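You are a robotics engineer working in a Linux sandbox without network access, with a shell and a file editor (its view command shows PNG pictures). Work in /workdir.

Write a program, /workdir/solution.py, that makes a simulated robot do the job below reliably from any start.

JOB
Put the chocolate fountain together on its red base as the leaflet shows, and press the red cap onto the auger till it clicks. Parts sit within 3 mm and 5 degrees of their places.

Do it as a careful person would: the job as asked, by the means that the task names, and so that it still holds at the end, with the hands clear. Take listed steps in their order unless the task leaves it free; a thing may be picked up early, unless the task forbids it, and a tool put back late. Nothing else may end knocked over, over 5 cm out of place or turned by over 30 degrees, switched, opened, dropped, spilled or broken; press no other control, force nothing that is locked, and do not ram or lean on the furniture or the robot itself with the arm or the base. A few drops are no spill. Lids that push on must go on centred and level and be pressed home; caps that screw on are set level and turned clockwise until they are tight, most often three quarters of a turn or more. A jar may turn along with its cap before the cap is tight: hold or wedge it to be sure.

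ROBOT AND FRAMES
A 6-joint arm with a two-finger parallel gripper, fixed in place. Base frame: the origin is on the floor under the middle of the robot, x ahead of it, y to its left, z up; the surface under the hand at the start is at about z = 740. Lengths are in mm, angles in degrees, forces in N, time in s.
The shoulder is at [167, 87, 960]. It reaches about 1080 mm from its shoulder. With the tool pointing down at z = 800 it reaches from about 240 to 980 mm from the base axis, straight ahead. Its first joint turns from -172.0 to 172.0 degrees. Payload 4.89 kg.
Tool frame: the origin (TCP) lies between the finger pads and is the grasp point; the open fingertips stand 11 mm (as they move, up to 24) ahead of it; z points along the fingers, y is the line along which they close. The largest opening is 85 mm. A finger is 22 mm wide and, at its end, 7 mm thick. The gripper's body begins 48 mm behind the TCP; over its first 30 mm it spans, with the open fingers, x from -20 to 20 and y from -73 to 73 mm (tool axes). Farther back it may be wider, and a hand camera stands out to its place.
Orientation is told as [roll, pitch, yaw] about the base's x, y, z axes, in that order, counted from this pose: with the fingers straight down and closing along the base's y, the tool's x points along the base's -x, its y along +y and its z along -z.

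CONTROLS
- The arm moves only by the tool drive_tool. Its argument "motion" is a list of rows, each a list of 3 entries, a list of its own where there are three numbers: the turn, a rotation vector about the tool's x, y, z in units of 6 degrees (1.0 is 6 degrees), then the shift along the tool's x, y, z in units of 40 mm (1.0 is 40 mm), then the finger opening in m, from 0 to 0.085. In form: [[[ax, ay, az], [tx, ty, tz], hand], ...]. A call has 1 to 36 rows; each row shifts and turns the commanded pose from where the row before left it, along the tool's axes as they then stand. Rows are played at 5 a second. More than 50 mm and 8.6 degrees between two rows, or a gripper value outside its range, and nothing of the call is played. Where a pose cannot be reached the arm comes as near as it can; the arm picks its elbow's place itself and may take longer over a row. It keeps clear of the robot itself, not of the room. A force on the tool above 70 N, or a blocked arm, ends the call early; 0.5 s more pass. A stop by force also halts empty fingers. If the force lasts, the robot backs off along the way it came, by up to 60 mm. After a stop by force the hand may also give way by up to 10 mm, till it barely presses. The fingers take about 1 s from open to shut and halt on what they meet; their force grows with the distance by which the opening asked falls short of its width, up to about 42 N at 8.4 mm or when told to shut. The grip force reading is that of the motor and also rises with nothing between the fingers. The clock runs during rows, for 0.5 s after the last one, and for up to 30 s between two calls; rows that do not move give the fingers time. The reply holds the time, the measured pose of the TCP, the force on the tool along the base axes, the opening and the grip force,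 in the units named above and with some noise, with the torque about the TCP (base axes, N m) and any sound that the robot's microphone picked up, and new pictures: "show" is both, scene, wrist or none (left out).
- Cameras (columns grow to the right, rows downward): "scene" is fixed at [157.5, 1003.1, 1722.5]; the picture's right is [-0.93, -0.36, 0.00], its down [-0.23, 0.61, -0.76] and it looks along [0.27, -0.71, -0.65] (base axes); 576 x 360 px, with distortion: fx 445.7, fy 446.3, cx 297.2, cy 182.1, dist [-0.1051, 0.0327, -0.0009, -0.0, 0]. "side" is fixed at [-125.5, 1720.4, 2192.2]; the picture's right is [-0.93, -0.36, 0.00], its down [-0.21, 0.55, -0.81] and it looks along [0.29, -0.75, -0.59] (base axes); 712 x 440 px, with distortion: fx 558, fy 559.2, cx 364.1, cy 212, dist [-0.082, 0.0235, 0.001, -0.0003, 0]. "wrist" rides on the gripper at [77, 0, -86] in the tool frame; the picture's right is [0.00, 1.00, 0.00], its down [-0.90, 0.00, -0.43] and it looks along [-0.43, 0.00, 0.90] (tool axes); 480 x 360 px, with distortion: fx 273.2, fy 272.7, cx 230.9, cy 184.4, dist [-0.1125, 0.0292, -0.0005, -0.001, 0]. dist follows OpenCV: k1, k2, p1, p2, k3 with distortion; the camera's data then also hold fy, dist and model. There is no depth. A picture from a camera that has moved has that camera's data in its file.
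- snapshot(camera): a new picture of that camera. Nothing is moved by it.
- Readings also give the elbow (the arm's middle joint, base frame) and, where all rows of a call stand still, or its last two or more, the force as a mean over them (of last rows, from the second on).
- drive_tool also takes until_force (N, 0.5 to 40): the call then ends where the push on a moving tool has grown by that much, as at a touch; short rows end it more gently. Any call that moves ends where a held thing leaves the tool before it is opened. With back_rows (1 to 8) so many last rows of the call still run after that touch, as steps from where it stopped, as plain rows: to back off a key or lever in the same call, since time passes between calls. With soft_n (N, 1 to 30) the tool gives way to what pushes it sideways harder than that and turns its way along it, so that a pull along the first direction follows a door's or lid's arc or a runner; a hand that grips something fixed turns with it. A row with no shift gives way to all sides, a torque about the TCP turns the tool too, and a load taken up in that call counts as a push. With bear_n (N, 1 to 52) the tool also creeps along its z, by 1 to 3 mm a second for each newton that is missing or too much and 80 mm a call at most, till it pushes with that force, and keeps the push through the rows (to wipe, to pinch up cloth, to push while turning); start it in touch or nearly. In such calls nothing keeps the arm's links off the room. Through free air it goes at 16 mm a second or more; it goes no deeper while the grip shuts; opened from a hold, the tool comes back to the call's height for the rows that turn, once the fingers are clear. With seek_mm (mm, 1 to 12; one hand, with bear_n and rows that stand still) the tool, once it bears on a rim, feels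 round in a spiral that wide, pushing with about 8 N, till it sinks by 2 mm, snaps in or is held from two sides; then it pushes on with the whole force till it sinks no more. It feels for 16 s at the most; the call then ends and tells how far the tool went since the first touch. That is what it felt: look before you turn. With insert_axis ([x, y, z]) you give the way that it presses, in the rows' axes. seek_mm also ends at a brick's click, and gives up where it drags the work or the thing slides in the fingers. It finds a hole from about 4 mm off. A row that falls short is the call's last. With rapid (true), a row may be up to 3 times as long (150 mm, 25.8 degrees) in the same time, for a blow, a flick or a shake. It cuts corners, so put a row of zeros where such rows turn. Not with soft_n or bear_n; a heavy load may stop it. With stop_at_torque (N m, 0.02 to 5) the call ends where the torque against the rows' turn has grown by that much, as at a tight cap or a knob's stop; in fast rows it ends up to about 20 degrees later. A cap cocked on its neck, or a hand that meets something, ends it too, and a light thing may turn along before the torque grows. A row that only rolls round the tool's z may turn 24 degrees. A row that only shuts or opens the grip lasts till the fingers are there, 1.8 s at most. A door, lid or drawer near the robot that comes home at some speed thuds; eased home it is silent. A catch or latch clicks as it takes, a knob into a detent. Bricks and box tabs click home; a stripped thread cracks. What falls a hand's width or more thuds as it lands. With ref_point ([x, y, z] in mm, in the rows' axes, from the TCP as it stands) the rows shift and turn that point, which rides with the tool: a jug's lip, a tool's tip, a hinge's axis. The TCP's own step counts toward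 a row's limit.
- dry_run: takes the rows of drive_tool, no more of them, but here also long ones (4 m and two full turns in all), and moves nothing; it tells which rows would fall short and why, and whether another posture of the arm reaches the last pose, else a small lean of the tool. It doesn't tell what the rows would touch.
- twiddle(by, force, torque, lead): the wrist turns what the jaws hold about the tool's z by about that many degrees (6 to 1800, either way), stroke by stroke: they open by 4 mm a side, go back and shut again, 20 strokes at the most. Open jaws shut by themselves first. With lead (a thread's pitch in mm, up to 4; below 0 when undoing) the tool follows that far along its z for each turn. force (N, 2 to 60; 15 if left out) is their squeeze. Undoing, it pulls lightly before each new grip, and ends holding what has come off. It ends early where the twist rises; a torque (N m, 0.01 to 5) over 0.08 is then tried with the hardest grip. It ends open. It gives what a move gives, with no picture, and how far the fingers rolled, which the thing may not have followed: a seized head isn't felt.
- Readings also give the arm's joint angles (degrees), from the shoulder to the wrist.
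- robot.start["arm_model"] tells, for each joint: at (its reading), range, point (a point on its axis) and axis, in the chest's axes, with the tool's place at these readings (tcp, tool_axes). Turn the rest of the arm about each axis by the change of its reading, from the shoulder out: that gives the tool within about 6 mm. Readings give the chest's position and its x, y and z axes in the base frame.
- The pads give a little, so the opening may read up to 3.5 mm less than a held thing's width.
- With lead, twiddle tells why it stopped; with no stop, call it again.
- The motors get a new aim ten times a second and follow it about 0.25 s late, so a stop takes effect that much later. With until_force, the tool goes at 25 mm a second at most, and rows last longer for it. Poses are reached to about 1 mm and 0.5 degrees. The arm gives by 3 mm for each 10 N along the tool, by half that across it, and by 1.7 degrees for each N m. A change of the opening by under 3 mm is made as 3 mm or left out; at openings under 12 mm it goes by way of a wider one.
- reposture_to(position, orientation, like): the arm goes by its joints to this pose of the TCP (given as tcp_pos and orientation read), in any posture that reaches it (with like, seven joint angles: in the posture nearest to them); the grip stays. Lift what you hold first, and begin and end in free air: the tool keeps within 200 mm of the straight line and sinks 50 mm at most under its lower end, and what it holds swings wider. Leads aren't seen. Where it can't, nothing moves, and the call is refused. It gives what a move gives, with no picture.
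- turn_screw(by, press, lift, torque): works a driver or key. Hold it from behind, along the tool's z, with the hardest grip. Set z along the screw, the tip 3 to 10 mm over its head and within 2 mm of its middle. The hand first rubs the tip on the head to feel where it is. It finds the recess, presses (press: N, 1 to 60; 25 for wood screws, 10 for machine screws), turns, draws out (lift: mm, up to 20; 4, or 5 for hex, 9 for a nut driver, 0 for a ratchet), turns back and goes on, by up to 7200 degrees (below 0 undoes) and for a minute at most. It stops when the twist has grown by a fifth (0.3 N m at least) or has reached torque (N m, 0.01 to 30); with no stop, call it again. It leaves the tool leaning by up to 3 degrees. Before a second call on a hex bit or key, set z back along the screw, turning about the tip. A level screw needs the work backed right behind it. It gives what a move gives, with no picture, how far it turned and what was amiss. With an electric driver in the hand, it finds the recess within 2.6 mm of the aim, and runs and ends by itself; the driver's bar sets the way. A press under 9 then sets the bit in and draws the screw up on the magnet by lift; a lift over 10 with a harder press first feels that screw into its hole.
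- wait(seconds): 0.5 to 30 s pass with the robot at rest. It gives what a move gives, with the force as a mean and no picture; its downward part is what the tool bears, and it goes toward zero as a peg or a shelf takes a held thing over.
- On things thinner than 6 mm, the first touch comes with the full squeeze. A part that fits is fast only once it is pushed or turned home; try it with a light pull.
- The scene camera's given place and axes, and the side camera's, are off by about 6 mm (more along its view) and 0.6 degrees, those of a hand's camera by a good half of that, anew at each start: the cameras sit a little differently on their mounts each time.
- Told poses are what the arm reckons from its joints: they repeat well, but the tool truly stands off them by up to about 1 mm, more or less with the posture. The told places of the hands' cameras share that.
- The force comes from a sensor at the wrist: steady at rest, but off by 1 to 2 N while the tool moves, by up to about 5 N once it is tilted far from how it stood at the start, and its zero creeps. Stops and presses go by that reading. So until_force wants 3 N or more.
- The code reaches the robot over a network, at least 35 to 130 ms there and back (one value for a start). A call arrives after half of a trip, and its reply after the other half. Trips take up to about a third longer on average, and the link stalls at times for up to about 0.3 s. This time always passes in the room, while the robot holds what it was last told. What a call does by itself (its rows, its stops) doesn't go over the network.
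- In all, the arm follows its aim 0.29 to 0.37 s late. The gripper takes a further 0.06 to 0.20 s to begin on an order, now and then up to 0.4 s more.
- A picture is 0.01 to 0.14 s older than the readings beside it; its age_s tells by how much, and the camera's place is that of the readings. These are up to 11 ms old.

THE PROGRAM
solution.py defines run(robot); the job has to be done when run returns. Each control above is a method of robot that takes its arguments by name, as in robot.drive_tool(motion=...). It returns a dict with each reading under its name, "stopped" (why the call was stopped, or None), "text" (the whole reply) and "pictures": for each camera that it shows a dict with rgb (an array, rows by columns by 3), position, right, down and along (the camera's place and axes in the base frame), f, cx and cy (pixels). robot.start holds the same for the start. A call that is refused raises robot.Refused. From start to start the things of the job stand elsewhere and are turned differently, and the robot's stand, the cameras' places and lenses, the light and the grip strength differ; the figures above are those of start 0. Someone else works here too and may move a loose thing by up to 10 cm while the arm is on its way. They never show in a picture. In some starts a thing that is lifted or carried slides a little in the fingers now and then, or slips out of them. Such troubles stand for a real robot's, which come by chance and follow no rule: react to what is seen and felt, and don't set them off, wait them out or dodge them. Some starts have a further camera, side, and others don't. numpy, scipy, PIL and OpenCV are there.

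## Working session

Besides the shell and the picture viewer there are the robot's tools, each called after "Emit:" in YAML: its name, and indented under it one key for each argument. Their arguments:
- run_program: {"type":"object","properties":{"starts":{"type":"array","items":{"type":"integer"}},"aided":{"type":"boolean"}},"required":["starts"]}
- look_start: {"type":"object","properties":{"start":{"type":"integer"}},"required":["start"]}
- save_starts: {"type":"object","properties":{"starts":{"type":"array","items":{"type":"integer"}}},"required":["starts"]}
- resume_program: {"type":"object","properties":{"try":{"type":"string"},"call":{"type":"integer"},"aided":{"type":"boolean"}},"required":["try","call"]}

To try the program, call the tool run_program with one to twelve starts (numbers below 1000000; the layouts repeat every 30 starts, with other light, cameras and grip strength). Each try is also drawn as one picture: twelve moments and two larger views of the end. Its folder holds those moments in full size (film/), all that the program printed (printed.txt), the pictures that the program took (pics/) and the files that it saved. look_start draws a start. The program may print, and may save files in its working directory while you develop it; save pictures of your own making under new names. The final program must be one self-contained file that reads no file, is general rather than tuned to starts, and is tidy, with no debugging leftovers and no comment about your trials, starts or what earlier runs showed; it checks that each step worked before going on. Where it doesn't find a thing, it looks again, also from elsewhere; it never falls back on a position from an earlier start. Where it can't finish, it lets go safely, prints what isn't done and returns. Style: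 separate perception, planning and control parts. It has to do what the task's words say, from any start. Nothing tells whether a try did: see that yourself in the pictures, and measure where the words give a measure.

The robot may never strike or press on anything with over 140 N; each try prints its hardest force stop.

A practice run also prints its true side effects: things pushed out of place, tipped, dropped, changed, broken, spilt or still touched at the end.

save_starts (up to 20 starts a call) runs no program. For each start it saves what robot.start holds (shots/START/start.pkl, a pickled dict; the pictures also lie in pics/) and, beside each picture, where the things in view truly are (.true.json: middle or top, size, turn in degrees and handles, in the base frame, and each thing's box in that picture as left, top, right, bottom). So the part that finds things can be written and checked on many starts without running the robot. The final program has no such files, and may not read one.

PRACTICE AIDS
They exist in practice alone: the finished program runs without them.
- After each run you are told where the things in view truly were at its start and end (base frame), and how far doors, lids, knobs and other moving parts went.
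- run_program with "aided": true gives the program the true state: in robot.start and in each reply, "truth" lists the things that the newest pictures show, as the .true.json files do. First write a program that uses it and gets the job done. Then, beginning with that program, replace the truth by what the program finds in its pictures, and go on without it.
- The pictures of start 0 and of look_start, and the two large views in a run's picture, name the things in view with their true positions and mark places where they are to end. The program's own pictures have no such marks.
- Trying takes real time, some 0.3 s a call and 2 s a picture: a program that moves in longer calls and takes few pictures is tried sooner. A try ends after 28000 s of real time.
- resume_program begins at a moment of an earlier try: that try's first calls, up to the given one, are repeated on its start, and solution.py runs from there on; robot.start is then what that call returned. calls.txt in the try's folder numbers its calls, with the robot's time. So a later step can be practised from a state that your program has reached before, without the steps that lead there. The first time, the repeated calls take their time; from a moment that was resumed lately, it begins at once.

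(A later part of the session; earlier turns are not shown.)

```bash
cd /workdir; cat > tab.py <<'E'
import json,pickle,glob,os
for s in sorted(int(x) for x in os.listdir('shots')):
    d=pickle.load(open(f'shots/{s}/start.pkl','rb'))
    print('==',s,d['tcp_pos'],d['orientation'],list(d['pictures']),d['chest position'],d['joint angles'], d['pictures']['scene']['position'], d['pictures']['scene']['rgb'].shape, d['pictures']['wrist']['rgb'].shape, d['pictures']['wrist']['f'])
    th={}
    for f in glob.glob(f'shots/{s}/pics/*.true.json'):
        for t in json.load(open(f))['things']: th[t['name']]=t
    for n,t in sorted(th.items()): print('   ',n,t['centre'],t['size'],t['yaw'],t['tilt'],t['foot_top_z'])
E
python3 tab.py
```

```text
== 0 [434.2, -249.4, 1109.7] [0.0, 0.0, 0.0] ['scene', 'wrist', 'side'] [-0.0, -0.1, 960.0] [-51.0, -8.4, 0.0, 102.6, 94.2, 90.0, -51.0] [ 157.5 1003.1 1722.5] (360, 576, 3) (360, 480, 3) 273.2
    auger [704.0, 183.0, 825.0] [24.0, 24.0, 152.0] -92.0 0 [749.0, 901.0]
    auger cap [729.0, -89.0, 760.0] [22.0, 22.0, 28.0] -10.0 90 [749.0, 771.0]
    fountain base [510.0, 83.0, 793.0] [130.0, 130.0, 88.0] 91.0 0 [749.0, 837.0]
    fountain basin [502.0, 381.0, 767.0] [160.0, 160.0, 36.0] 37.0 0 [749.0, 785.0]
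    fountain crown [735.0, 80.0, 760.0] [54.0, 54.0, 22.0] 97.0 0 [749.0, 771.0]
    fountain tower [668.0, 241.0, 820.0] [51.0, 51.0, 142.0] -96.0 0 [749.0, 891.0]
    large tier [554.0, -309.0, 764.0] [120.0, 120.0, 30.0] -13.0 0 [749.0, 779.0]
    middle tier [539.0, -74.0, 764.0] [98.0, 98.0, 30.0] 101.0 0 [749.0, 779.0]
    small tier [737.0, -321.0, 760.0] [76.0, 76.0, 30.0] -131.0 8 [740.0, 781.0]
== 1 [552.0, 65.5, 1049.0] [0.0, 0.0, 0.0] ['scene', 'wrist', 'side'] [0.1, -0.0, 959.8] [-8.1, -0.3, 0.0, 104.2, 103.8, 90.0, -8.1] [ 137.6 -535.6 1481.6] (360, 576, 3) (360, 480, 3) 273.2
    auger [849.0, 171.0, 825.0] [24.0, 24.0, 152.0] -92.0 0 [749.0, 901.0]
    auger cap [891.0, 180.0, 760.0] [22.0, 22.0, 28.0] 147.0 90 [747.0, 773.0]
    dark draining board [750.0, 49.0, 754.0] [760.0, 280.0, 29.0] -92.0 0 [740.0, 769.0]
    fountain base [633.0, 59.0, 793.0] [130.0, 130.0, 88.0] -40.0 0 [749.0, 837.0]
    fountain basin [744.0, 407.0, 767.0] [160.0, 160.0, 36.0] -48.0 0 [749.0, 785.0]
    fountain crown [801.0, -167.0, 760.0] [54.0, 54.0, 22.0] 176.0 0 [749.0, 771.0]
    fountain tower [850.0, 33.0, 820.0] [51.0, 51.0, 142.0] 22.0 0 [749.0, 891.0]
    large tier [624.0, -314.0, 761.0] [120.0, 120.0, 30.0] -80.0 6 [737.0, 786.0]
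    middle tier [653.0, -152.0, 764.0] [98.0, 98.0, 30.0] -7.0 0 [749.0, 779.0]
    small tier [893.0, -241.0, 762.0] [76.0, 76.0, 30.0] -102.0 11 [739.0, 785.0]
== 2 [587.0, 19.6, 1012.3] [0.0, 0.1, 0.0] ['scene', 'wrist', 'side'] [-0.1, 0.0, 960.0] [-12.6, 5.4, 0.0, 103.8, 109.1, 90.0, -12.6] [ 129.3 -542.8 1440.1] (360, 576, 3) (360, 480, 3) 273.2
    auger [802.0, 135.0, 825.0] [24.0, 24.0, 152.0] -92.0 0 [749.0, 901.0]
    auger cap [893.0, -128.0, 751.0] [22.0, 22.0, 28.0] 156.0 90 [736.0, 766.0]
    dark draining board [702.0, 14.0, 754.0] [760.0, 280.0, 29.0] -92.0 0 [740.0, 769.0]
    fountain base [681.0, 62.0, 793.0] [130.0, 130.0, 88.0] -91.0 0 [749.0, 837.0]
    fountain basin [664.0, 349.0, 767.0] [160.0, 160.0, 36.0] -118.0 0 [749.0, 785.0]
    fountain crown [759.0, -127.0, 760.0] [54.0, 54.0, 22.0] 85.0 0 [749.0, 771.0]
    fountain leaflet [1001.0, 19.0, 873.0] [420.0, 193.0, 265.0] -89.0 0 [740.0, 1005.0]
    fountain tower [813.0, 53.0, 820.0] [51.0, 51.0, 142.0] -69.0 0 [749.0, 891.0]
    large tier [627.0, -314.0, 764.0] [120.0, 120.0, 30.0] 39.0 0 [749.0, 779.0]
    middle tier [579.0, -129.0, 764.0] [98.0, 98.0, 30.0] 63.0 0 [749.0, 779.0]
    small tier [836.0, -305.0, 763.0] [76.0, 76.0, 30.0] 106.0 14 [737.0, 789.0]
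== 3 [544.2, 134.7, 1032.3] [0.0, 0.0, 0.0] ['scene', 'wrist', 'side'] [0.1, 0.1, 960.0] [0.1, 1.1, 0.0, 105.3, 106.4, 90.0, 0.1] [ 168.4 -824.  1677.8] (360, 576, 3) (360, 480, 3) 273.2
    auger [800.0, 275.0, 825.0] [24.0, 24.0, 152.0] -90.0 0 [749.0, 901.0]
    auger cap [834.0, 364.0, 760.0] [22.0, 22.0, 28.0] -145.0 90 [749.0, 771.0]
    dark draining board [705.0, 150.0, 754.0] [760.0, 280.0, 29.0] -90.0 0 [740.0, 769.0]
    fountain base [555.0, 145.0, 789.0] [130.0, 130.0, 88.0] 94.0 7 [737.0, 841.0]
    fountain basin [768.0, 484.0, 767.0] [160.0, 160.0, 36.0] -84.0 0 [749.0, 785.0]
    fountain crown [813.0, 78.0, 760.0] [54.0, 54.0, 22.0] 57.0 0 [749.0, 771.0]
    fountain tower [711.0, 289.0, 820.0] [51.0, 51.0, 142.0] -47.0 0 [749.0, 891.0]
    large tier [619.0, -176.0, 764.0] [120.0, 120.0, 30.0] 100.0 0 [749.0, 779.0]
    middle tier [684.0, -35.0, 764.0] [98.0, 98.0, 30.0] 176.0 0 [749.0, 779.0]
    small tier [558.0, -4.0, 763.0] [76.0, 76.0, 30.0] 90.0 13 [740.0, 786.0]
== 4 [390.7, 462.6, 1103.6] [0.0, 0.0, 0.0] ['scene', 'wrist', 'side'] [0.0, -0.1, 960.1] [40.8, 8.4, 0.0, 86.7, 95.1, 90.0, 40.8] [ 300.8 -352.9 1661.8] (360, 576, 3) (360, 480, 3) 273.2
    auger [742.0, 294.0, 825.0] [24.0, 24.0, 152.0] -89.0 0 [749.0, 901.0]
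    auger cap [745.0, 152.0, 760.0] [22.0, 22.0, 28.0] 164.0 90 [749.0, 771.0]
    fountain base [570.0, 131.0, 793.0] [130.0, 130.0, 88.0] 78.0 0 [749.0, 837.0]
    fountain basin [592.0, 495.0, 767.0] [160.0, 160.0, 36.0] -174.0 0 [749.0, 785.0]
    fountain crown [756.0, -44.0, 760.0] [54.0, 54.0, 22.0] -150.0 0 [749.0, 771.0]
    fountain tower [846.0, 226.0, 808.0] [51.0, 51.0, 142.0] 14.0 42 [735.0, 881.0]
    large tier [551.0, -198.0, 762.0] [120.0, 120.0, 30.0] -142.0 7 [738.0, 786.0]
    middle tier [571.0, -21.0, 764.0] [98.0, 98.0, 30.0] -11.0 0 [749.0, 779.0]
    small tier [737.0, -158.0, 764.0] [76.0, 76.0, 30.0] 47.0 0 [749.0, 779.0]
== 5 [475.1, 233.0, 1078.4] [0.0, 0.0, 0.0] ['scene', 'wrist', 'side'] [0.2, -0.1, 960.0] [13.0, -4.1, 0.0, 103.4, 99.4, 90.0, 12.9] [ 145.1  723.8 1410.3] (360, 576, 3) (360, 480, 3) 273.2
    auger [839.0, 340.0, 825.0] [24.0, 24.0, 152.0] -91.0 0 [749.0, 901.0]
    auger cap [851.0, 272.0, 760.0] [22.0, 22.0, 28.0] -127.0 90 [749.0, 771.0]
    dark draining board [743.0, 216.0, 754.0] [760.0, 280.0, 29.0] -91.0 0 [740.0, 769.0]
    fountain base [713.0, 273.0, 793.0] [130.0, 130.0, 88.0] -33.0 0 [749.0, 837.0]
    fountain basin [624.0, 486.0, 767.0] [160.0, 160.0, 36.0] 86.0 0 [749.0, 785.0]
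    fountain crown [862.0, 188.0, 760.0] [54.0, 54.0, 22.0] -51.0 0 [749.0, 771.0]
    fountain tower [840.0, 420.0, 820.0] [51.0, 51.0, 142.0] -91.0 0 [749.0, 891.0]
    large tier [683.0, -175.0, 763.0] [120.0, 120.0, 30.0] -56.0 7 [737.0, 788.0]
    middle tier [689.0, 101.0, 764.0] [98.0, 98.0, 30.0] 103.0 0 [749.0, 779.0]
    small tier [641.0, -22.0, 764.0] [76.0, 76.0, 30.0] 118.0 0 [749.0, 779.0]
== 6 [565.2, -227.4, 1117.0] [0.0, 0.0, 0.0] ['scene', 'wrist', 'side'] [-0.1, -0.0, 959.9] [-38.2, 6.3, 0.0, 87.2, 93.4, 90.0, -38.2] [ 295.4 1191.  1709. ] (360, 576, 3) (360, 480, 3) 273.2
    auger [792.0, 313.0, 825.0] [24.0, 24.0, 152.0] -88.0 0 [749.0, 901.0]
    auger cap [752.0, -5.0, 760.0] [22.0, 22.0, 28.0] 134.0 90 [749.0, 771.0]
    fountain base [596.0, 296.0, 793.0] [130.0, 130.0, 88.0] 136.0 0 [749.0, 837.0]
    fountain basin [649.0, 542.0, 767.0] [160.0, 160.0, 36.0] -59.0 0 [749.0, 785.0]
    fountain crown [792.0, 209.0, 760.0] [54.0, 54.0, 22.0] 1.0 0 [749.0, 771.0]
    fountain tower [782.0, 384.0, 820.0] [51.0, 51.0, 142.0] -34.0 0 [749.0, 891.0]
    large tier [593.0, -160.0, 763.0] [120.0, 120.0, 30.0] 11.0 6 [739.0, 786.0]
    middle tier [616.0, 12.0, 764.0] [98.0, 98.0, 30.0] -53.0 0 [749.0, 779.0]
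    small tier [769.0, -155.0, 764.0] [76.0, 76.0, 30.0] -68.0 0 [749.0, 779.0]
== 7 [392.7, -250.6, 1038.1] [0.0, 0.0, 0.0] ['scene', 'wrist', 'side'] [-0.0, 0.0, 960.0] [-55.7, -11.7, 0.0, 115.8, 104.2, 90.0, -55.7] [ 459.6  573.3 1535. ] (360, 576, 3) (360, 480, 3) 273.2
    auger [803.0, 154.0, 825.0] [24.0, 24.0, 152.0] -92.0 0 [749.0, 901.0]
    auger cap [788.0, -4.0, 760.0] [22.0, 22.0, 28.0] -149.0 90 [749.0, 771.0]
    fountain base [659.0, 33.0, 793.0] [130.0, 130.0, 88.0] -92.0 0 [749.0, 837.0]
    fountain basin [627.0, 256.0, 767.0] [160.0, 160.0, 36.0] -170.0 0 [749.0, 785.0]
    fountain crown [748.0, -172.0, 760.0] [54.0, 54.0, 22.0] 94.0 0 [749.0, 771.0]
    fountain tower [806.0, 234.0, 820.0] [51.0, 51.0, 142.0] -92.0 0 [749.0, 891.0]
    large tier [649.0, -316.0, 764.0] [120.0, 120.0, 30.0] -103.0 0 [749.0, 779.0]
    middle tier [561.0, -122.0, 764.0] [98.0, 98.0, 30.0] -22.0 0 [749.0, 779.0]
    small tier [775.0, -271.0, 764.0] [76.0, 76.0, 30.0] -92.0 0 [749.0, 779.0]
== 8 [536.1, 192.8, 1104.5] [0.0, -0.1, 0.0] ['scene', 'wrist', 'side'] [-0.1, 0.1, 960.1] [6.9, 0.7, 0.0, 94.9, 95.7, 90.0, 7.0] [ 350.6 -473.3 1656. ] (360, 576, 3) (360, 480, 3) 273.2
    auger [755.0, 160.0, 825.0] [24.0, 24.0, 152.0] -91.0 0 [749.0, 901.0]
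    auger cap [673.0, 125.0, 760.0] [22.0, 22.0, 28.0] 175.0 90 [749.0, 771.0]
    dark draining board [658.0, 37.0, 754.0] [760.0, 280.0, 29.0] -91.0 0 [740.0, 769.0]
    fountain base [553.0, 44.0, 793.0] [130.0, 130.0, 88.0] -72.0 0 [749.0, 837.0]
    fountain basin [561.0, 305.0, 767.0] [160.0, 160.0, 36.0] 177.0 0 [749.0, 785.0]
    fountain crown [751.0, -136.0, 760.0] [54.0, 54.0, 22.0] -110.0 0 [749.0, 771.0]
    fountain tower [707.0, 242.0, 820.0] [51.0, 51.0, 142.0] 179.0 0 [749.0, 891.0]
    large tier [532.0, -326.0, 761.0] [120.0, 120.0, 30.0] 95.0 6 [737.0, 785.0]
    middle tier [631.0, -116.0, 764.0] [98.0, 98.0, 30.0] -168.0 0 [749.0, 779.0]
    small tier [687.0, -266.0, 764.0] [76.0, 76.0, 30.0] 104.0 0 [749.0, 779.0]
== 9 [478.6, 254.1, 1040.7] [0.0, 0.0, 0.0] ['scene', 'wrist', 'side'] [0.1, -0.1, 960.1] [15.4, -1.0, 0.0, 106.1, 105.1, 90.0, 15.4] [  29.8  779.  1392.6] (360, 576, 3) (360, 480, 3) 273.2
    auger [823.0, 343.0, 825.0] [24.0, 24.0, 152.0] -90.0 0 [749.0, 901.0]
    auger cap [858.0, 150.0, 760.0] [22.0, 22.0, 28.0] 164.0 90 [749.0, 771.0]
    dark draining board [728.0, 218.0, 754.0] [760.0, 280.0, 29.0] -90.0 0 [740.0, 769.0]
    fountain base [594.0, 216.0, 793.0] [130.0, 130.0, 88.0] -58.0 0 [749.0, 837.0]
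    fountain basin [619.0, 555.0, 767.0] [160.0, 160.0, 36.0] 138.0 0 [749.0, 785.0]
    fountain crown [751.0, 46.0, 760.0] [54.0, 54.0, 22.0] 95.0 0 [749.0, 771.0]
    fountain tower [743.0, 347.0, 820.0] [51.0, 51.0, 142.0] 17.0 0 [749.0, 891.0]
    large tier [640.0, -136.0, 764.0] [120.0, 120.0, 30.0] 179.0 0 [749.0, 779.0]
    middle tier [622.0, 39.0, 764.0] [98.0, 98.0, 30.0] -54.0 0 [749.0, 779.0]
    small tier [781.0, -75.0, 764.0] [76.0, 76.0, 30.0] 19.0 0 [749.0, 779.0]
== 10 [410.9, -466.8, 1115.5] [-0.1, 0.0, 0.0] ['scene', 'wrist', 'side'] [-0.1, 0.1, 960.1] [-66.3, 10.4, 0.0, 82.6, 93.1, 90.0, -66.3] [ 272.6  691.  1422.7] (360, 576, 3) (360, 480, 3) 273.2
    auger [681.0, 198.0, 825.0] [24.0, 24.0, 152.0] -88.0 0 [749.0, 901.0]
    auger cap [764.0, -98.0, 751.0] [22.0, 22.0, 28.0] 63.0 90 [736.0, 766.0]
    fountain base [525.0, 61.0, 793.0] [130.0, 130.0, 88.0] 68.0 0 [749.0, 837.0]
    fountain basin [484.0, 271.0, 767.0] [160.0, 160.0, 36.0] 154.0 0 [749.0, 785.0]
    fountain crown [643.0, -72.0, 760.0] [54.0, 54.0, 22.0] 150.0 0 [749.0, 771.0]
    fountain tower [787.0, 86.0, 807.0] [51.0, 51.0, 142.0] 41.0 44 [732.0, 883.0]
    large tier [622.0, -234.0, 764.0] [120.0, 120.0, 30.0] 95.0 0 [749.0, 779.0]
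    middle tier [527.0, -88.0, 764.0] [98.0, 98.0, 30.0] -88.0 0 [749.0, 779.0]
    small tier [760.0, -270.0, 761.0] [76.0, 76.0, 30.0] 62.0 10 [738.0, 785.0]
== 11 [588.0, -200.4, 1063.4] [0.0, 0.0, 0.1] ['scene', 'wrist', 'side'] [-0.0, -0.1, 960.0] [-34.5, 8.6, 0.0, 92.4, 101.0, 90.0, -34.6] [ 127.4  711.7 1565.1] (360, 576, 3) (360, 480, 3) 273.2
    auger [850.0, 326.0, 825.0] [24.0, 24.0, 152.0] -89.0 0 [749.0, 901.0]
    auger cap [931.0, 216.0, 751.0] [22.0, 22.0, 28.0] 14.0 90 [736.0, 766.0]
    fountain base [602.0, 305.0, 789.0] [130.0, 130.0, 88.0] 89.0 7 [737.0, 841.0]
    fountain basin [806.0, 528.0, 767.0] [160.0, 160.0, 36.0] -167.0 0 [749.0, 785.0]
    fountain crown [868.0, 26.0, 760.0] [54.0, 54.0, 22.0] 145.0 0 [749.0, 771.0]
    fountain tower [880.0, 258.0, 820.0] [51.0, 51.0, 142.0] 1.0 0 [749.0, 891.0]
    large tier [652.0, -126.0, 764.0] [120.0, 120.0, 30.0] 113.0 0 [749.0, 779.0]
    middle tier [642.0, 55.0, 764.0] [98.0, 98.0, 30.0] -69.0 0 [749.0, 779.0]
    small tier [838.0, -195.0, 761.0] [76.0, 76.0, 30.0] -23.0 10 [738.0, 785.0]
== 12 [520.9, 207.1, 1076.8] [0.0, -0.1, 0.0] ['scene', 'wrist', 'side'] [-0.1, 0.1, 960.2] [8.8, 0.1, 0.0, 99.7, 99.8, 90.0, 8.8] [ -52.1 1035.6 1588.8] (360, 576, 3) (360, 480, 3) 273.2
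    auger [751.0, 327.0, 825.0] [24.0, 24.0, 152.0] -90.0 0 [749.0, 901.0]
    auger cap [712.0, 325.0, 760.0] [22.0, 22.0, 28.0] -175.0 90 [749.0, 771.0]
    dark draining board [656.0, 202.0, 754.0] [760.0, 280.0, 29.0] -90.0 0 [740.0, 769.0]
    fountain base [520.0, 200.0, 793.0] [130.0, 130.0, 88.0] 136.0 0 [749.0, 837.0]
    fountain basin [570.0, 461.0, 767.0] [160.0, 160.0, 36.0] 76.0 0 [749.0, 785.0]
    fountain crown [731.0, 2.0, 760.0] [54.0, 54.0, 22.0] -90.0 0 [749.0, 771.0]
    fountain tower [787.0, 419.0, 820.0] [51.0, 51.0, 142.0] -32.0 0 [749.0, 891.0]
    large tier [537.0, -105.0, 764.0] [120.0, 120.0, 30.0] 93.0 0 [749.0, 779.0]
    middle tier [586.0, 47.0, 764.0] [98.0, 98.0, 30.0] -90.0 0 [749.0, 779.0]
    small tier [743.0, -145.0, 764.0] [76.0, 76.0, 30.0] 38.0 0 [749.0, 779.0]
== 13 [417.9, -184.5, 1103.3] [-0.1, 0.0, 0.0] ['scene', 'wrist', 'side'] [-0.0, -0.0, 960.0] [-46.7, -15.2, 0.0, 108.9, 93.7, 90.0, -46.6] [ 104.4  540.8 1442.4] (360, 576, 3) (360, 480, 3) 273.2
    auger [846.0, 145.0, 825.0] [24.0, 24.0, 152.0] -88.0 0 [749.0, 901.0]
    auger cap [790.0, -134.0, 760.0] [22.0, 22.0, 28.0] -159.0 90 [749.0, 771.0]
    fountain base [657.0, 108.0, 793.0] [130.0, 130.0, 88.0] -95.0 0 [749.0, 837.0]
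    fountain basin [689.0, 336.0, 767.0] [160.0, 160.0, 36.0] 151.0 0 [749.0, 785.0]
    fountain crown [881.0, -199.0, 760.0] [54.0, 54.0, 22.0] 7.0 0 [749.0, 771.0]
    fountain tower [875.0, 48.0, 820.0] [51.0, 51.0, 142.0] -13.0 0 [749.0, 891.0]
    large tier [647.0, -314.0, 764.0] [120.0, 120.0, 30.0] 74.0 0 [749.0, 779.0]
    middle tier [657.0, -138.0, 764.0] [98.0, 98.0, 30.0] 107.0 0 [749.0, 779.0]
    small tier [851.0, -369.0, 763.0] [76.0, 76.0, 30.0] 16.0 12 [738.0, 787.0]
== 14 [544.1, 134.2, 1083.6] [0.0, -0.1, 0.0] ['scene', 'wrist', 'side'] [-0.0, -0.1, 959.7] [0.0, -0.5, 0.0, 99.2, 98.7, 90.0, 0.0] [  28.2 -743.  1822.6] (360, 576, 3) (360, 480, 3) 273.2
    auger [702.0, 123.0, 825.0] [24.0, 24.0, 152.0] -93.0 0 [749.0, 901.0]
    auger cap [656.0, 103.0, 760.0] [22.0, 22.0, 28.0] 138.0 90 [749.0, 771.0]
    dark draining board [599.0, 4.0, 754.0] [760.0, 280.0, 29.0] -93.0 0 [740.0, 769.0]
    fountain base [456.0, -1.0, 790.0] [130.0, 130.0, 88.0] 75.0 7 [737.0, 843.0]
    fountain basin [561.0, 365.0, 767.0] [160.0, 160.0, 36.0] -4.0 0 [749.0, 785.0]
    fountain crown [704.0, -86.0, 760.0] [54.0, 54.0, 22.0] -96.0 0 [749.0, 771.0]
    fountain leaflet [893.0, 10.0, 873.0] [420.0, 193.0, 265.0] -93.0 0 [740.0, 1005.0]
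    fountain tower [590.0, -17.0, 820.0] [51.0, 51.0, 142.0] 64.0 0 [749.0, 891.0]
    large tier [483.0, -283.0, 764.0] [120.0, 120.0, 30.0] 78.0 0 [749.0, 779.0]
    middle tier [520.0, -147.0, 764.0] [98.0, 98.0, 30.0] -93.0 0 [749.0, 779.0]
    small tier [615.0, -334.0, 764.0] [76.0, 76.0, 30.0] -121.0 0 [749.0, 779.0]
== 15 [559.3, 30.8, 1066.2] [0.0, 0.1, -0.1] ['scene', 'wrist', 'side'] [-0.1, -0.1, 959.8] [-12.0, -0.3, 0.0, 101.5, 101.2, 90.0, -11.9] [-160.7 1193.5 1962. ] (360, 576, 3) (360, 480, 3) 273.2
    auger [840.0, 322.0, 825.0] [24.0, 24.0, 152.0] -87.0 0 [749.0, 901.0]
    auger cap [761.0, 359.0, 760.0] [22.0, 22.0, 28.0] -104.0 90 [747.0, 773.0]
< truncated lines 164-197 >
...dark draining board [806.0, 119.0, 754.0] [760.0, 280.0, 29.0] -90.0 0 [740.0, 769.0]
    fountain base [779.0, 218.0, 793.0] [130.0, 130.0, 88.0] 71.0 0 [749.0, 837.0]
    fountain basin [723.0, 460.0, 767.0] [160.0, 160.0, 36.0] 72.0 0 [749.0, 785.0]
    fountain crown [943.0, -25.0, 760.0] [54.0, 54.0, 22.0] -18.0 0 [749.0, 771.0]
    fountain tower [902.0, 323.0, 820.0] [51.0, 51.0, 142.0] -90.0 0 [749.0, 891.0]
    large tier [697.0, -231.0, 763.0] [120.0, 120.0, 30.0] 70.0 6 [740.0, 786.0]
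    middle tier [747.0, -33.0, 764.0] [98.0, 98.0, 30.0] 14.0 0 [749.0, 779.0]
    small tier [934.0, -261.0, 761.0] [76.0, 76.0, 30.0] -15.0 9 [737.0, 784.0]
== 19 [398.6, 358.5, 1058.9] [0.0, 0.0, 0.0] ['scene', 'wrist', 'side'] [0.1, 0.1, 960.0] [30.9, -1.1, 0.0, 103.5, 102.4, 90.0, 30.8] [  52.9 -660.6 1858. ] (360, 576, 3) (360, 480, 3) 273.2
    auger [750.0, 175.0, 825.0] [24.0, 24.0, 152.0] -90.0 0 [749.0, 901.0]
    auger cap [824.0, 9.0, 751.0] [22.0, 22.0, 28.0] 120.0 90 [736.0, 766.0]
    fountain base [611.0, 128.0, 793.0] [130.0, 130.0, 88.0] 29.0 0 [749.0, 837.0]
    fountain basin [563.0, 360.0, 767.0] [160.0, 160.0, 36.0] -137.0 0 [749.0, 785.0]
    fountain crown [789.0, -71.0, 760.0] [54.0, 54.0, 22.0] -138.0 0 [749.0, 771.0]
    fountain tower [728.0, 264.0, 820.0] [51.0, 51.0, 142.0] -24.0 0 [749.0, 891.0]
    large tier [527.0, -292.0, 762.0] [120.0, 120.0, 30.0] -140.0 7 [739.0, 785.0]
    middle tier [626.0, -98.0, 764.0] [98.0, 98.0, 30.0] 71.0 0 [749.0, 779.0]
    small tier [778.0, -319.0, 762.0] [76.0, 76.0, 30.0] -93.0 11 [737.0, 787.0]
== 20 [551.3, -52.2, 1064.9] [0.0, -0.1, 0.0] ['scene', 'wrist', 'side'] [0.1, 0.1, 959.9] [-21.8, -1.2, 0.0, 102.7, 101.6, 90.0, -21.8] [-153.4 1514.4 1772.4] (360, 576, 3) (360, 480, 3) 273.2
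    auger [750.0, 337.0, 825.0] [24.0, 24.0, 152.0] -88.0 0 [749.0, 901.0]
    auger cap [725.0, 136.0, 760.0] [22.0, 22.0, 28.0] 133.0 90 [749.0, 771.0]
    dark draining board [659.0, 209.0, 754.0] [760.0, 280.0, 29.0] -88.0 0 [740.0, 769.0]
    fountain base [604.0, 261.0, 793.0] [130.0, 130.0, 88.0] -67.0 0 [749.0, 837.0]
    fountain basin [578.0, 575.0, 767.0] [160.0, 160.0, 36.0] 155.0 0 [749.0, 785.0]
    fountain crown [746.0, 205.0, 760.0] [54.0, 54.0, 22.0] -105.0 0 [749.0, 771.0]
    fountain tower [748.0, 417.0, 820.0] [51.0, 51.0, 142.0] -88.0 0 [749.0, 891.0]
    large tier [564.0, -98.0, 764.0] [120.0, 120.0, 30.0] 102.0 0 [749.0, 779.0]
    middle tier [622.0, 75.0, 764.0] [98.0, 98.0, 30.0] -82.0 0 [749.0, 779.0]
    small tier [766.0, -182.0, 762.0] [76.0, 76.0, 30.0] 21.0 11 [738.0, 785.0]
== 21 [595.2, -219.1, 1087.7] [0.0, 0.0, 0.0] ['scene', 'wrist', 'side'] [-0.1, -0.1, 959.9] [-35.6, 10.0, 0.0, 87.2, 97.1, 90.0, -35.7] [  71.5  690.1 1621.3] (360, 576, 3) (360, 480, 3) 273.2
    auger [693.0, 323.0, 825.0] [24.0, 24.0, 152.0] -90.0 0 [749.0, 901.0]
    auger cap [736.0, 319.0, 760.0] [22.0, 22.0, 28.0] -31.0 90 [749.0, 771.0]
    fountain base [525.0, 261.0, 793.0] [130.0, 130.0, 88.0] 113.0 0 [749.0, 837.0]
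    fountain basin [565.0, 548.0, 767.0] [160.0, 160.0, 36.0] -117.0 0 [749.0, 785.0]
    fountain crown [732.0, 101.0, 760.0] [54.0, 54.0, 22.0] -90.0 0 [749.0, 771.0]
    fountain tower [711.0, 197.0, 820.0] [51.0, 51.0, 142.0] 117.0 0 [749.0, 891.0]
    large tier [487.0, -104.0, 764.0] [120.0, 120.0, 30.0] 147.0 0 [749.0, 779.0]
    middle tier [565.0, 53.0, 764.0] [98.0, 98.0, 30.0] -85.0 0 [749.0, 779.0]
    small tier [722.0, -85.0, 764.0] [76.0, 76.0, 30.0] -108.0 0 [749.0, 779.0]
== 22 [482.2, -359.3, 1101.7] [0.0, 0.0, 0.0] ['scene', 'wrist', 'side'] [0.1, -0.1, 960.0] [-54.4, 6.5, 0.0, 89.2, 95.7, 90.0, -54.4] [ 340.4  638.3 1581.6] (360, 576, 3) (360, 480, 3) 273.2
    auger [803.0, 246.0, 825.0] [24.0, 24.0, 152.0] -95.0 0 [749.0, 901.0]
    auger cap [848.0, 22.0, 751.0] [22.0, 22.0, 28.0] 15.0 90 [736.0, 766.0]
    fountain base [587.0, 137.0, 793.0] [130.0, 130.0, 88.0] -126.0 0 [749.0, 837.0]
    fountain basin [663.0, 370.0, 767.0] [160.0, 160.0, 36.0] -73.0 0 [749.0, 785.0]
    fountain crown [788.0, 140.0, 760.0] [54.0, 54.0, 22.0] 80.0 0 [749.0, 771.0]
    fountain tower [809.0, 325.0, 820.0] [51.0, 51.0, 142.0] -95.0 0 [749.0, 891.0]
    large tier [597.0, -184.0, 764.0] [120.0, 120.0, 30.0] -150.0 0 [749.0, 779.0]
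    middle tier [616.0, -21.0, 764.0] [98.0, 98.0, 30.0] -95.0 0 [749.0, 779.0]
    small tier [810.0, -161.0, 764.0] [76.0, 76.0, 30.0] -130.0 0 [749.0, 779.0]
== 23 [553.6, 86.0, 1118.5] [0.0, 0.0, 0.0] ['scene', 'wrist', 'side'] [-0.0, 0.0, 960.1] [-5.6, -1.1, 0.0, 94.7, 93.6, 90.0, -5.7] [   3.8  704.5 1443.3] (360, 576, 3) (360, 480, 3) 273.2
    auger [694.0, 232.0, 825.0] [24.0, 24.0, 152.0] -88.0 0 [749.0, 901.0]
    auger cap [686.0, -63.0, 760.0] [22.0, 22.0, 28.0] 130.0 90 [747.0, 773.0]
    dark draining board [603.0, 104.0, 754.0] [760.0, 280.0, 29.0] -88.0 0 [740.0, 769.0]
    fountain base [497.0, 175.0, 793.0] [130.0, 130.0, 88.0] 17.0 0 [749.0, 837.0]
    fountain basin [489.0, 446.0, 767.0] [160.0, 160.0, 36.0] 28.0 0 [749.0, 785.0]
    fountain crown [671.0, 171.0, 760.0] [54.0, 54.0, 22.0] 169.0 0 [749.0, 771.0]
    fountain leaflet [894.0, 81.0, 873.0] [420.0, 193.0, 265.0] -89.0 0 [740.0, 1005.0]
    fountain tower [797.0, 77.0, 808.0] [51.0, 51.0, 142.0] -82.0 43 [735.0, 880.0]
    large tier [459.0, -216.0, 762.0] [120.0, 120.0, 30.0] 52.0 7 [737.0, 788.0]
    middle tier [542.0, -24.0, 764.0] [98.0, 98.0, 30.0] 29.0 0 [749.0, 779.0]
    small tier [751.0, -271.0, 761.0] [76.0, 76.0, 30.0] 65.0 9 [738.0, 783.0]
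== 24 [448.4, -198.9, 1073.8] [0.0, 0.0, 0.1] ['scene', 'wrist', 'side'] [-0.0, 0.2, 960.0] [-45.0, -9.7, 0.0, 109.0, 99.3, 90.0, -45.1] [ 193.3  632.6 1423.1] (360, 576, 3) (360, 480, 3) 273.2
    auger [699.0, 217.0, 825.0] [24.0, 24.0, 152.0] -87.0 0 [749.0, 901.0]
    auger cap [662.0, 137.0, 760.0] [22.0, 22.0, 28.0] -140.0 90 [749.0, 771.0]
    fountain base [566.0, 85.0, 793.0] [130.0, 130.0, 88.0] -87.0 0 [749.0, 837.0]
    fountain basin [468.0, 275.0, 767.0] [160.0, 160.0, 36.0] 69.0 0 [749.0, 785.0]
    fountain crown [636.0, -24.0, 760.0] [54.0, 54.0, 22.0] 12.0 0 [749.0, 771.0]
    fountain tower [721.0, 64.0, 820.0] [51.0, 51.0, 142.0] -89.0 0 [749.0, 891.0]
    large tier [538.0, -261.0, 764.0] [120.0, 120.0, 30.0] 151.0 0 [749.0, 779.0]
    middle tier [497.0, -69.0, 764.0] [98.0, 98.0, 30.0] 82.0 0 [749.0, 779.0]
    small tier [725.0, -280.0, 764.0] [76.0, 76.0, 30.0] -22.0 0 [749.0, 779.0]
== 25 [560.0, 28.8, 1113.2] [0.0, -0.1, 0.0] ['scene', 'wrist', 'side'] [-0.0, 0.0, 960.0] [-12.2, -1.2, 0.0, 95.5, 94.4, 90.0, -12.2] [ 324.   586.3 1506.6] (360, 576, 3) (360, 480, 3) 273.2
    auger [860.0, 255.0, 825.0] [24.0, 24.0, 152.0] -90.0 0 [749.0, 901.0]
    auger cap [875.0, 161.0, 760.0] [22.0, 22.0, 28.0] -116.0 90 [749.0, 771.0]
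    dark draining board [764.0, 131.0, 754.0] [760.0, 280.0, 29.0] -90.0 0 [740.0, 769.0]
    fountain base [719.0, 131.0, 793.0] [130.0, 130.0, 88.0] -90.0 0 [749.0, 837.0]
    fountain basin [717.0, 328.0, 767.0] [160.0, 160.0, 36.0] -4.0 0 [749.0, 785.0]
    fountain crown [895.0, 22.0, 760.0] [54.0, 54.0, 22.0] -13.0 0 [749.0, 771.0]
    fountain tower [860.0, 335.0, 820.0] [51.0, 51.0, 142.0] -90.0 0 [749.0, 891.0]
    large tier [661.0, -194.0, 764.0] [120.0, 120.0, 30.0] 178.0 0 [749.0, 779.0]
    middle tier [650.0, -13.0, 764.0] [98.0, 98.0, 30.0] -17.0 0 [749.0, 779.0]
    small tier [835.0, -151.0, 764.0] [76.0, 76.0, 30.0] -174.0 0 [749.0, 779.0]
== 26 [391.5, 411.7, 1115.2] [-0.1, 0.0, 0.0] ['scene', 'wrist', 'side'] [0.1, 0.0, 960.1] [36.5, 2.8, 0.0, 91.2, 93.9, 90.1, 36.5] [ 357.8 -333.8 1697.7] (360, 576, 3) (360, 480, 3) 273.2
    auger [849.0, 278.0, 825.0] [24.0, 24.0, 152.0] -90.0 0 [749.0, 901.0]
    auger cap [892.0, 215.0, 760.0] [22.0, 22.0, 28.0] -4.0 90 [749.0, 771.0]
    fountain base [636.0, 203.0, 791.0] [130.0, 130.0, 88.0] -3.0 3 [743.0, 839.0]
    fountain basin [709.0, 501.0, 767.0] [160.0, 160.0, 36.0] 23.0 0 [749.0, 785.0]
    fountain crown [834.0, -23.0, 760.0] [54.0, 54.0, 22.0] -177.0 0 [749.0, 771.0]
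    fountain tower [871.0, 135.0, 820.0] [51.0, 51.0, 142.0] 79.0 0 [749.0, 891.0]
    large tier [736.0, -145.0, 764.0] [120.0, 120.0, 30.0] -85.0 0 [749.0, 779.0]
    middle tier [619.0, 8.0, 764.0] [98.0, 98.0, 30.0] 162.0 0 [749.0, 779.0]
    small tier [874.0, -238.0, 761.0] [76.0, 76.0, 30.0] -115.0 9 [737.0, 784.0]
== 27 [535.5, -263.0, 1067.0] [0.0, 0.0, 0.0] ['scene', 'wrist', 'side'] [-0.1, 0.1, 960.1] [-43.3, 5.6, 0.0, 95.3, 100.9, 90.0, -43.3] [ 312.1  862.9 1613.8] (360, 576, 3) (360, 480, 3) 273.2
    auger [706.0, 381.0, 825.0] [24.0, 24.0, 152.0] -87.0 0 [749.0, 901.0]
    auger cap [708.0, 292.0, 760.0] [22.0, 22.0, 28.0] 129.0 90 [749.0, 771.0]
    fountain base [572.0, 249.0, 793.0] [130.0, 130.0, 88.0] -87.0 0 [749.0, 837.0]
    fountain basin [634.0, 563.0, 767.0] [160.0, 160.0, 36.0] 17.0 0 [749.0, 785.0]
    fountain crown [736.0, 213.0, 760.0] [54.0, 54.0, 22.0] -33.0 0 [749.0, 771.0]
    fountain tower [600.0, 369.0, 820.0] [51.0, 51.0, 142.0] 27.0 0 [749.0, 891.0]
    large tier [537.0, -96.0, 764.0] [120.0, 120.0, 30.0] -146.0 0 [749.0, 779.0]
    middle tier [518.0, 101.0, 764.0] [98.0, 98.0, 30.0] 28.0 0 [749.0, 779.0]
    small tier [751.0, -77.0, 764.0] [76.0, 76.0, 30.0] -99.0 0 [749.0, 779.0]
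== 28 [489.7, 365.0, 1104.3] [0.0, 0.1, 0.0] ['scene', 'wrist', 'side'] [-0.1, -0.2, 959.9] [26.6, 7.7, 0.0, 87.3, 95.0, 90.0, 26.6] [ 308.3 -377.6 1651.5] (360, 576, 3) (360, 480, 3) 273.2
    auger [861.0, 186.0, 825.0] [24.0, 24.0, 152.0] -91.0 0 [749.0, 901.0]
    auger cap [900.0, -49.0, 760.0] [22.0, 22.0, 28.0] -129.0 90 [747.0, 773.0]
    fountain base [660.0, 84.0, 793.0] [130.0, 130.0, 88.0] 138.0 0 [749.0, 837.0]
    fountain basin [624.0, 300.0, 767.0] [160.0, 160.0, 36.0] -155.0 9 [732.0, 801.0]
    fountain crown [883.0, -136.0, 760.0] [54.0, 54.0, 22.0] 94.0 0 [749.0, 771.0]
    fountain tower [890.0, 125.0, 820.0] [51.0, 51.0, 142.0] -20.0 0 [749.0, 891.0]
    large tier [683.0, -275.0, 764.0] [120.0, 120.0, 30.0] -40.0 0 [749.0, 779.0]
    middle tier [735.0, -98.0, 764.0] [98.0, 98.0, 30.0] -11.0 0 [749.0, 779.0]
    small tier [861.0, -327.0, 763.0] [76.0, 76.0, 30.0] 28.0 12 [737.0, 788.0]
== 29 [500.4, -406.5, 1037.4] [0.0, 0.0, 0.0] ['scene', 'wrist', 'side'] [-0.0, 0.1, 959.9] [-55.6, 14.0, 0.0, 89.6, 103.7, 90.0, -55.6] [ 221.   926.9 1868.1] (360, 576, 3) (360, 480, 3) 273.2
    auger [851.0, 275.0, 825.0] [24.0, 24.0, 152.0] -91.0 0 [749.0, 901.0]
    auger cap [888.0, 216.0, 760.0] [22.0, 22.0, 28.0] 145.0 90 [747.0, 773.0]
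    fountain base [722.0, 240.0, 793.0] [130.0, 130.0, 88.0] -103.0 0 [749.0, 837.0]
    fountain basin [681.0, 486.0, 767.0] [160.0, 160.0, 36.0] -14.0 0 [749.0, 785.0]
    fountain crown [822.0, -3.0, 760.0] [54.0, 54.0, 22.0] 49.0 0 [749.0, 771.0]
    fountain tower [863.0, 373.0, 820.0] [51.0, 51.0, 142.0] 101.0 0 [749.0, 891.0]
    large tier [696.0, -230.0, 764.0] [120.0, 120.0, 30.0] 118.0 9 [737.0, 791.0]
    middle tier [706.0, 1.0, 764.0] [98.0, 98.0, 30.0] -113.0 0 [749.0, 779.0]
    small tier [857.0, -182.0, 764.0] [76.0, 76.0, 30.0] 168.0 0 [749.0, 779.0]
== 30 [329.8, -290.1, 1065.5] [0.0, 0.0, 0.0] ['scene', 'wrist', 'side'] [-0.0, -0.0, 959.8] [-66.8, -15.6, 0.0, 114.7, 99.1, 90.0, -66.9] [  46.   615.8 1509.1] (360, 576, 3) (360, 480, 3) 273.2
    auger [704.0, 183.0, 825.0] [24.0, 24.0, 152.0] -92.0 0 [749.0, 901.0]
    auger cap [729.0, -89.0, 760.0] [22.0, 22.0, 28.0] -10.0 90 [749.0, 771.0]
    fountain base [510.0, 83.0, 793.0] [130.0, 130.0, 88.0] 91.0 0 [749.0, 837.0]
    fountain basin [502.0, 381.0, 767.0] [160.0, 160.0, 36.0] 37.0 0 [749.0, 785.0]
    fountain crown [735.0, 80.0, 760.0] [54.0, 54.0, 22.0] 97.0 0 [749.0, 771.0]
    fountain tower [668.0, 241.0, 820.0] [51.0, 51.0, 142.0] -96.0 0 [749.0, 891.0]
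    large tier [554.0, -309.0, 764.0] [120.0, 120.0, 30.0] -13.0 0 [749.0, 779.0]
    middle tier [539.0, -74.0, 764.0] [98.0, 98.0, 30.0] 101.0 0 [749.0, 779.0]
    small tier [737.0, -321.0, 760.0] [76.0, 76.0, 30.0] -131.0 8 [740.0, 781.0]
== 31 [465.6, 110.5, 1116.1] [0.0, 0.0, 0.0] ['scene', 'wrist', 'side'] [0.0, -0.0, 959.9] [-3.3, -12.7, 0.0, 105.1, 92.5, 90.0, -3.4] [ 217.2 -614.  1458.8] (360, 576, 3) (360, 480, 3) 273.2
    auger [849.0, 171.0, 825.0] [24.0, 24.0, 152.0] -92.0 0 [749.0, 901.0]
    auger cap [891.0, 180.0, 760.0] [22.0, 22.0, 28.0] 147.0 90 [747.0, 773.0]
    fountain base [633.0, 59.0, 793.0] [130.0, 130.0, 88.0] -40.0 0 [749.0, 837.0]
    fountain basin [744.0, 407.0, 767.0] [160.0, 160.0, 36.0] -48.0 0 [749.0, 785.0]
    fountain crown [801.0, -167.0, 760.0] [54.0, 54.0, 22.0] 176.0 0 [749.0, 771.0]
    fountain tower [850.0, 33.0, 820.0] [51.0, 51.0, 142.0] 22.0 0 [749.0, 891.0]
    large tier [624.0, -314.0, 761.0] [120.0, 120.0, 30.0] -80.0 6 [737.0, 786.0]
    middle tier [653.0, -152.0, 764.0] [98.0, 98.0, 30.0] -7.0 0 [749.0, 779.0]
    small tier [893.0, -241.0, 762.0] [76.0, 76.0, 30.0] -102.0 11 [739.0, 785.0]
== 60 [382.9, 239.7, 1101.2] [0.0, -0.1, -0.1] ['scene', 'wrist', 'side'] [0.1, -0.2, 959.9] [17.2, -15.3, 0.0, 109.2, 94.0, 90.1, 17.2] [  35.4 -396.1 1590.5] (360, 576, 3) (360, 480, 3) 273.2
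    auger [704.0, 183.0, 825.0] [24.0, 24.0, 152.0] -92.0 0 [749.0, 901.0]
    auger cap [729.0, -89.0, 760.0] [22.0, 22.0, 28.0] -10.0 90 [749.0, 771.0]
    fountain base [510.0, 83.0, 793.0] [130.0, 130.0, 88.0] 91.0 0 [749.0, 837.0]
    fountain basin [502.0, 381.0, 767.0] [160.0, 160.0, 36.0] 37.0 0 [749.0, 785.0]
    fountain crown [735.0, 80.0, 760.0] [54.0, 54.0, 22.0] 97.0 0 [749.0, 771.0]
    fountain tower [668.0, 241.0, 820.0] [51.0, 51.0, 142.0] -96.0 0 [749.0, 891.0]
    large tier [554.0, -309.0, 764.0] [120.0, 120.0, 30.0] -13.0 0 [749.0, 779.0]
    middle tier [539.0, -74.0, 764.0] [98.0, 98.0, 30.0] 101.0 0 [749.0, 779.0]
    small tier [737.0, -321.0, 760.0] [76.0, 76.0, 30.0] -131.0 8 [740.0, 781.0]
== 61 [554.5, 182.4, 1025.7] [-0.1, 0.1, 0.0] ['scene', 'wrist', 'side'] [-0.0, -0.1, 959.8] [5.6, 4.8, 0.0, 102.4, 107.1, 90.1, 5.6] [ 324. -674. 1457.] (360, 576, 3) (360, 480, 3) 273.2
    auger [849.0, 171.0, 825.0] [24.0, 24.0, 152.0] -92.0 0 [749.0, 901.0]
    auger cap [891.0, 180.0, 760.0] [22.0, 22.0, 28.0] 147.0 90 [747.0, 773.0]
    dark draining board [750.0, 49.0, 754.0] [760.0, 280.0, 29.0] -92.0 0 [740.0, 769.0]
    fountain base [633.0, 59.0, 793.0] [130.0, 130.0, 88.0] -40.0 0 [749.0, 837.0]
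    fountain basin [744.0, 407.0, 767.0] [160.0, 160.0, 36.0] -48.0 0 [749.0, 785.0]
    fountain crown [801.0, -167.0, 760.0] [54.0, 54.0, 22.0] 176.0 0 [749.0, 771.0]
    fountain tower [850.0, 33.0, 820.0] [51.0, 51.0, 142.0] 22.0 0 [749.0, 891.0]
    large tier [624.0, -314.0, 761.0] [120.0, 120.0, 30.0] -80.0 6 [737.0, 786.0]
    middle tier [653.0, -152.0, 764.0] [98.0, 98.0, 30.0] -7.0 0 [749.0, 779.0]
    small tier [893.0, -241.0, 762.0] [76.0, 76.0, 30.0] -102.0 11 [739.0, 785.0]
```

```bash
cd /workdir; cat > mont.py <<'E'
import sys,cv2,numpy as np
def mont(files,out,cols=3,scale=1.0,labels=None):
    ims=[cv2.imread(f) if isinstance(f,str) else f for f in files]
    ims=[cv2.resize(i,None,fx=scale,fy=scale,interpolation=cv2.INTER_CUBIC) for i in ims]
    h=max(i.shape[0] for i in ims); w=max(i.shape[1] for i in ims)
    rows=(len(ims)+cols-1)//cols
    M=np.zeros((rows*h,cols*w,3),np.uint8)
    for k,i in enumerate(ims):
        M[k//cols*h:k//cols*h+i.shape[0],k%cols*w:k%cols*w+i.shape[1]]=i
        if labels: cv2.putText(M,str(labels[k]),(k%cols*w+4,k//cols*h+16),0,0.55,(0,255,255),2)
    cv2.imwrite(out,M)
if __name__=='__main__':
    mont(sys.argv[4:],sys.argv[1],int(sys.argv[2]),float(sys.argv[3]),[f.split('/')[-1] if 'shots' not in f else f.split('/')[1] for f in sys.argv[4:]])
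E
mkdir -p v; python3 mont.py v/a.png 3 1 shots/{2,3,4,10,14,23}/pics/000_wrist.png;python3 mont.py v/b.png 3 1 shots/{2,3,4,10,14,23}/pics/000_scene.png
```

```text
(no output)
```

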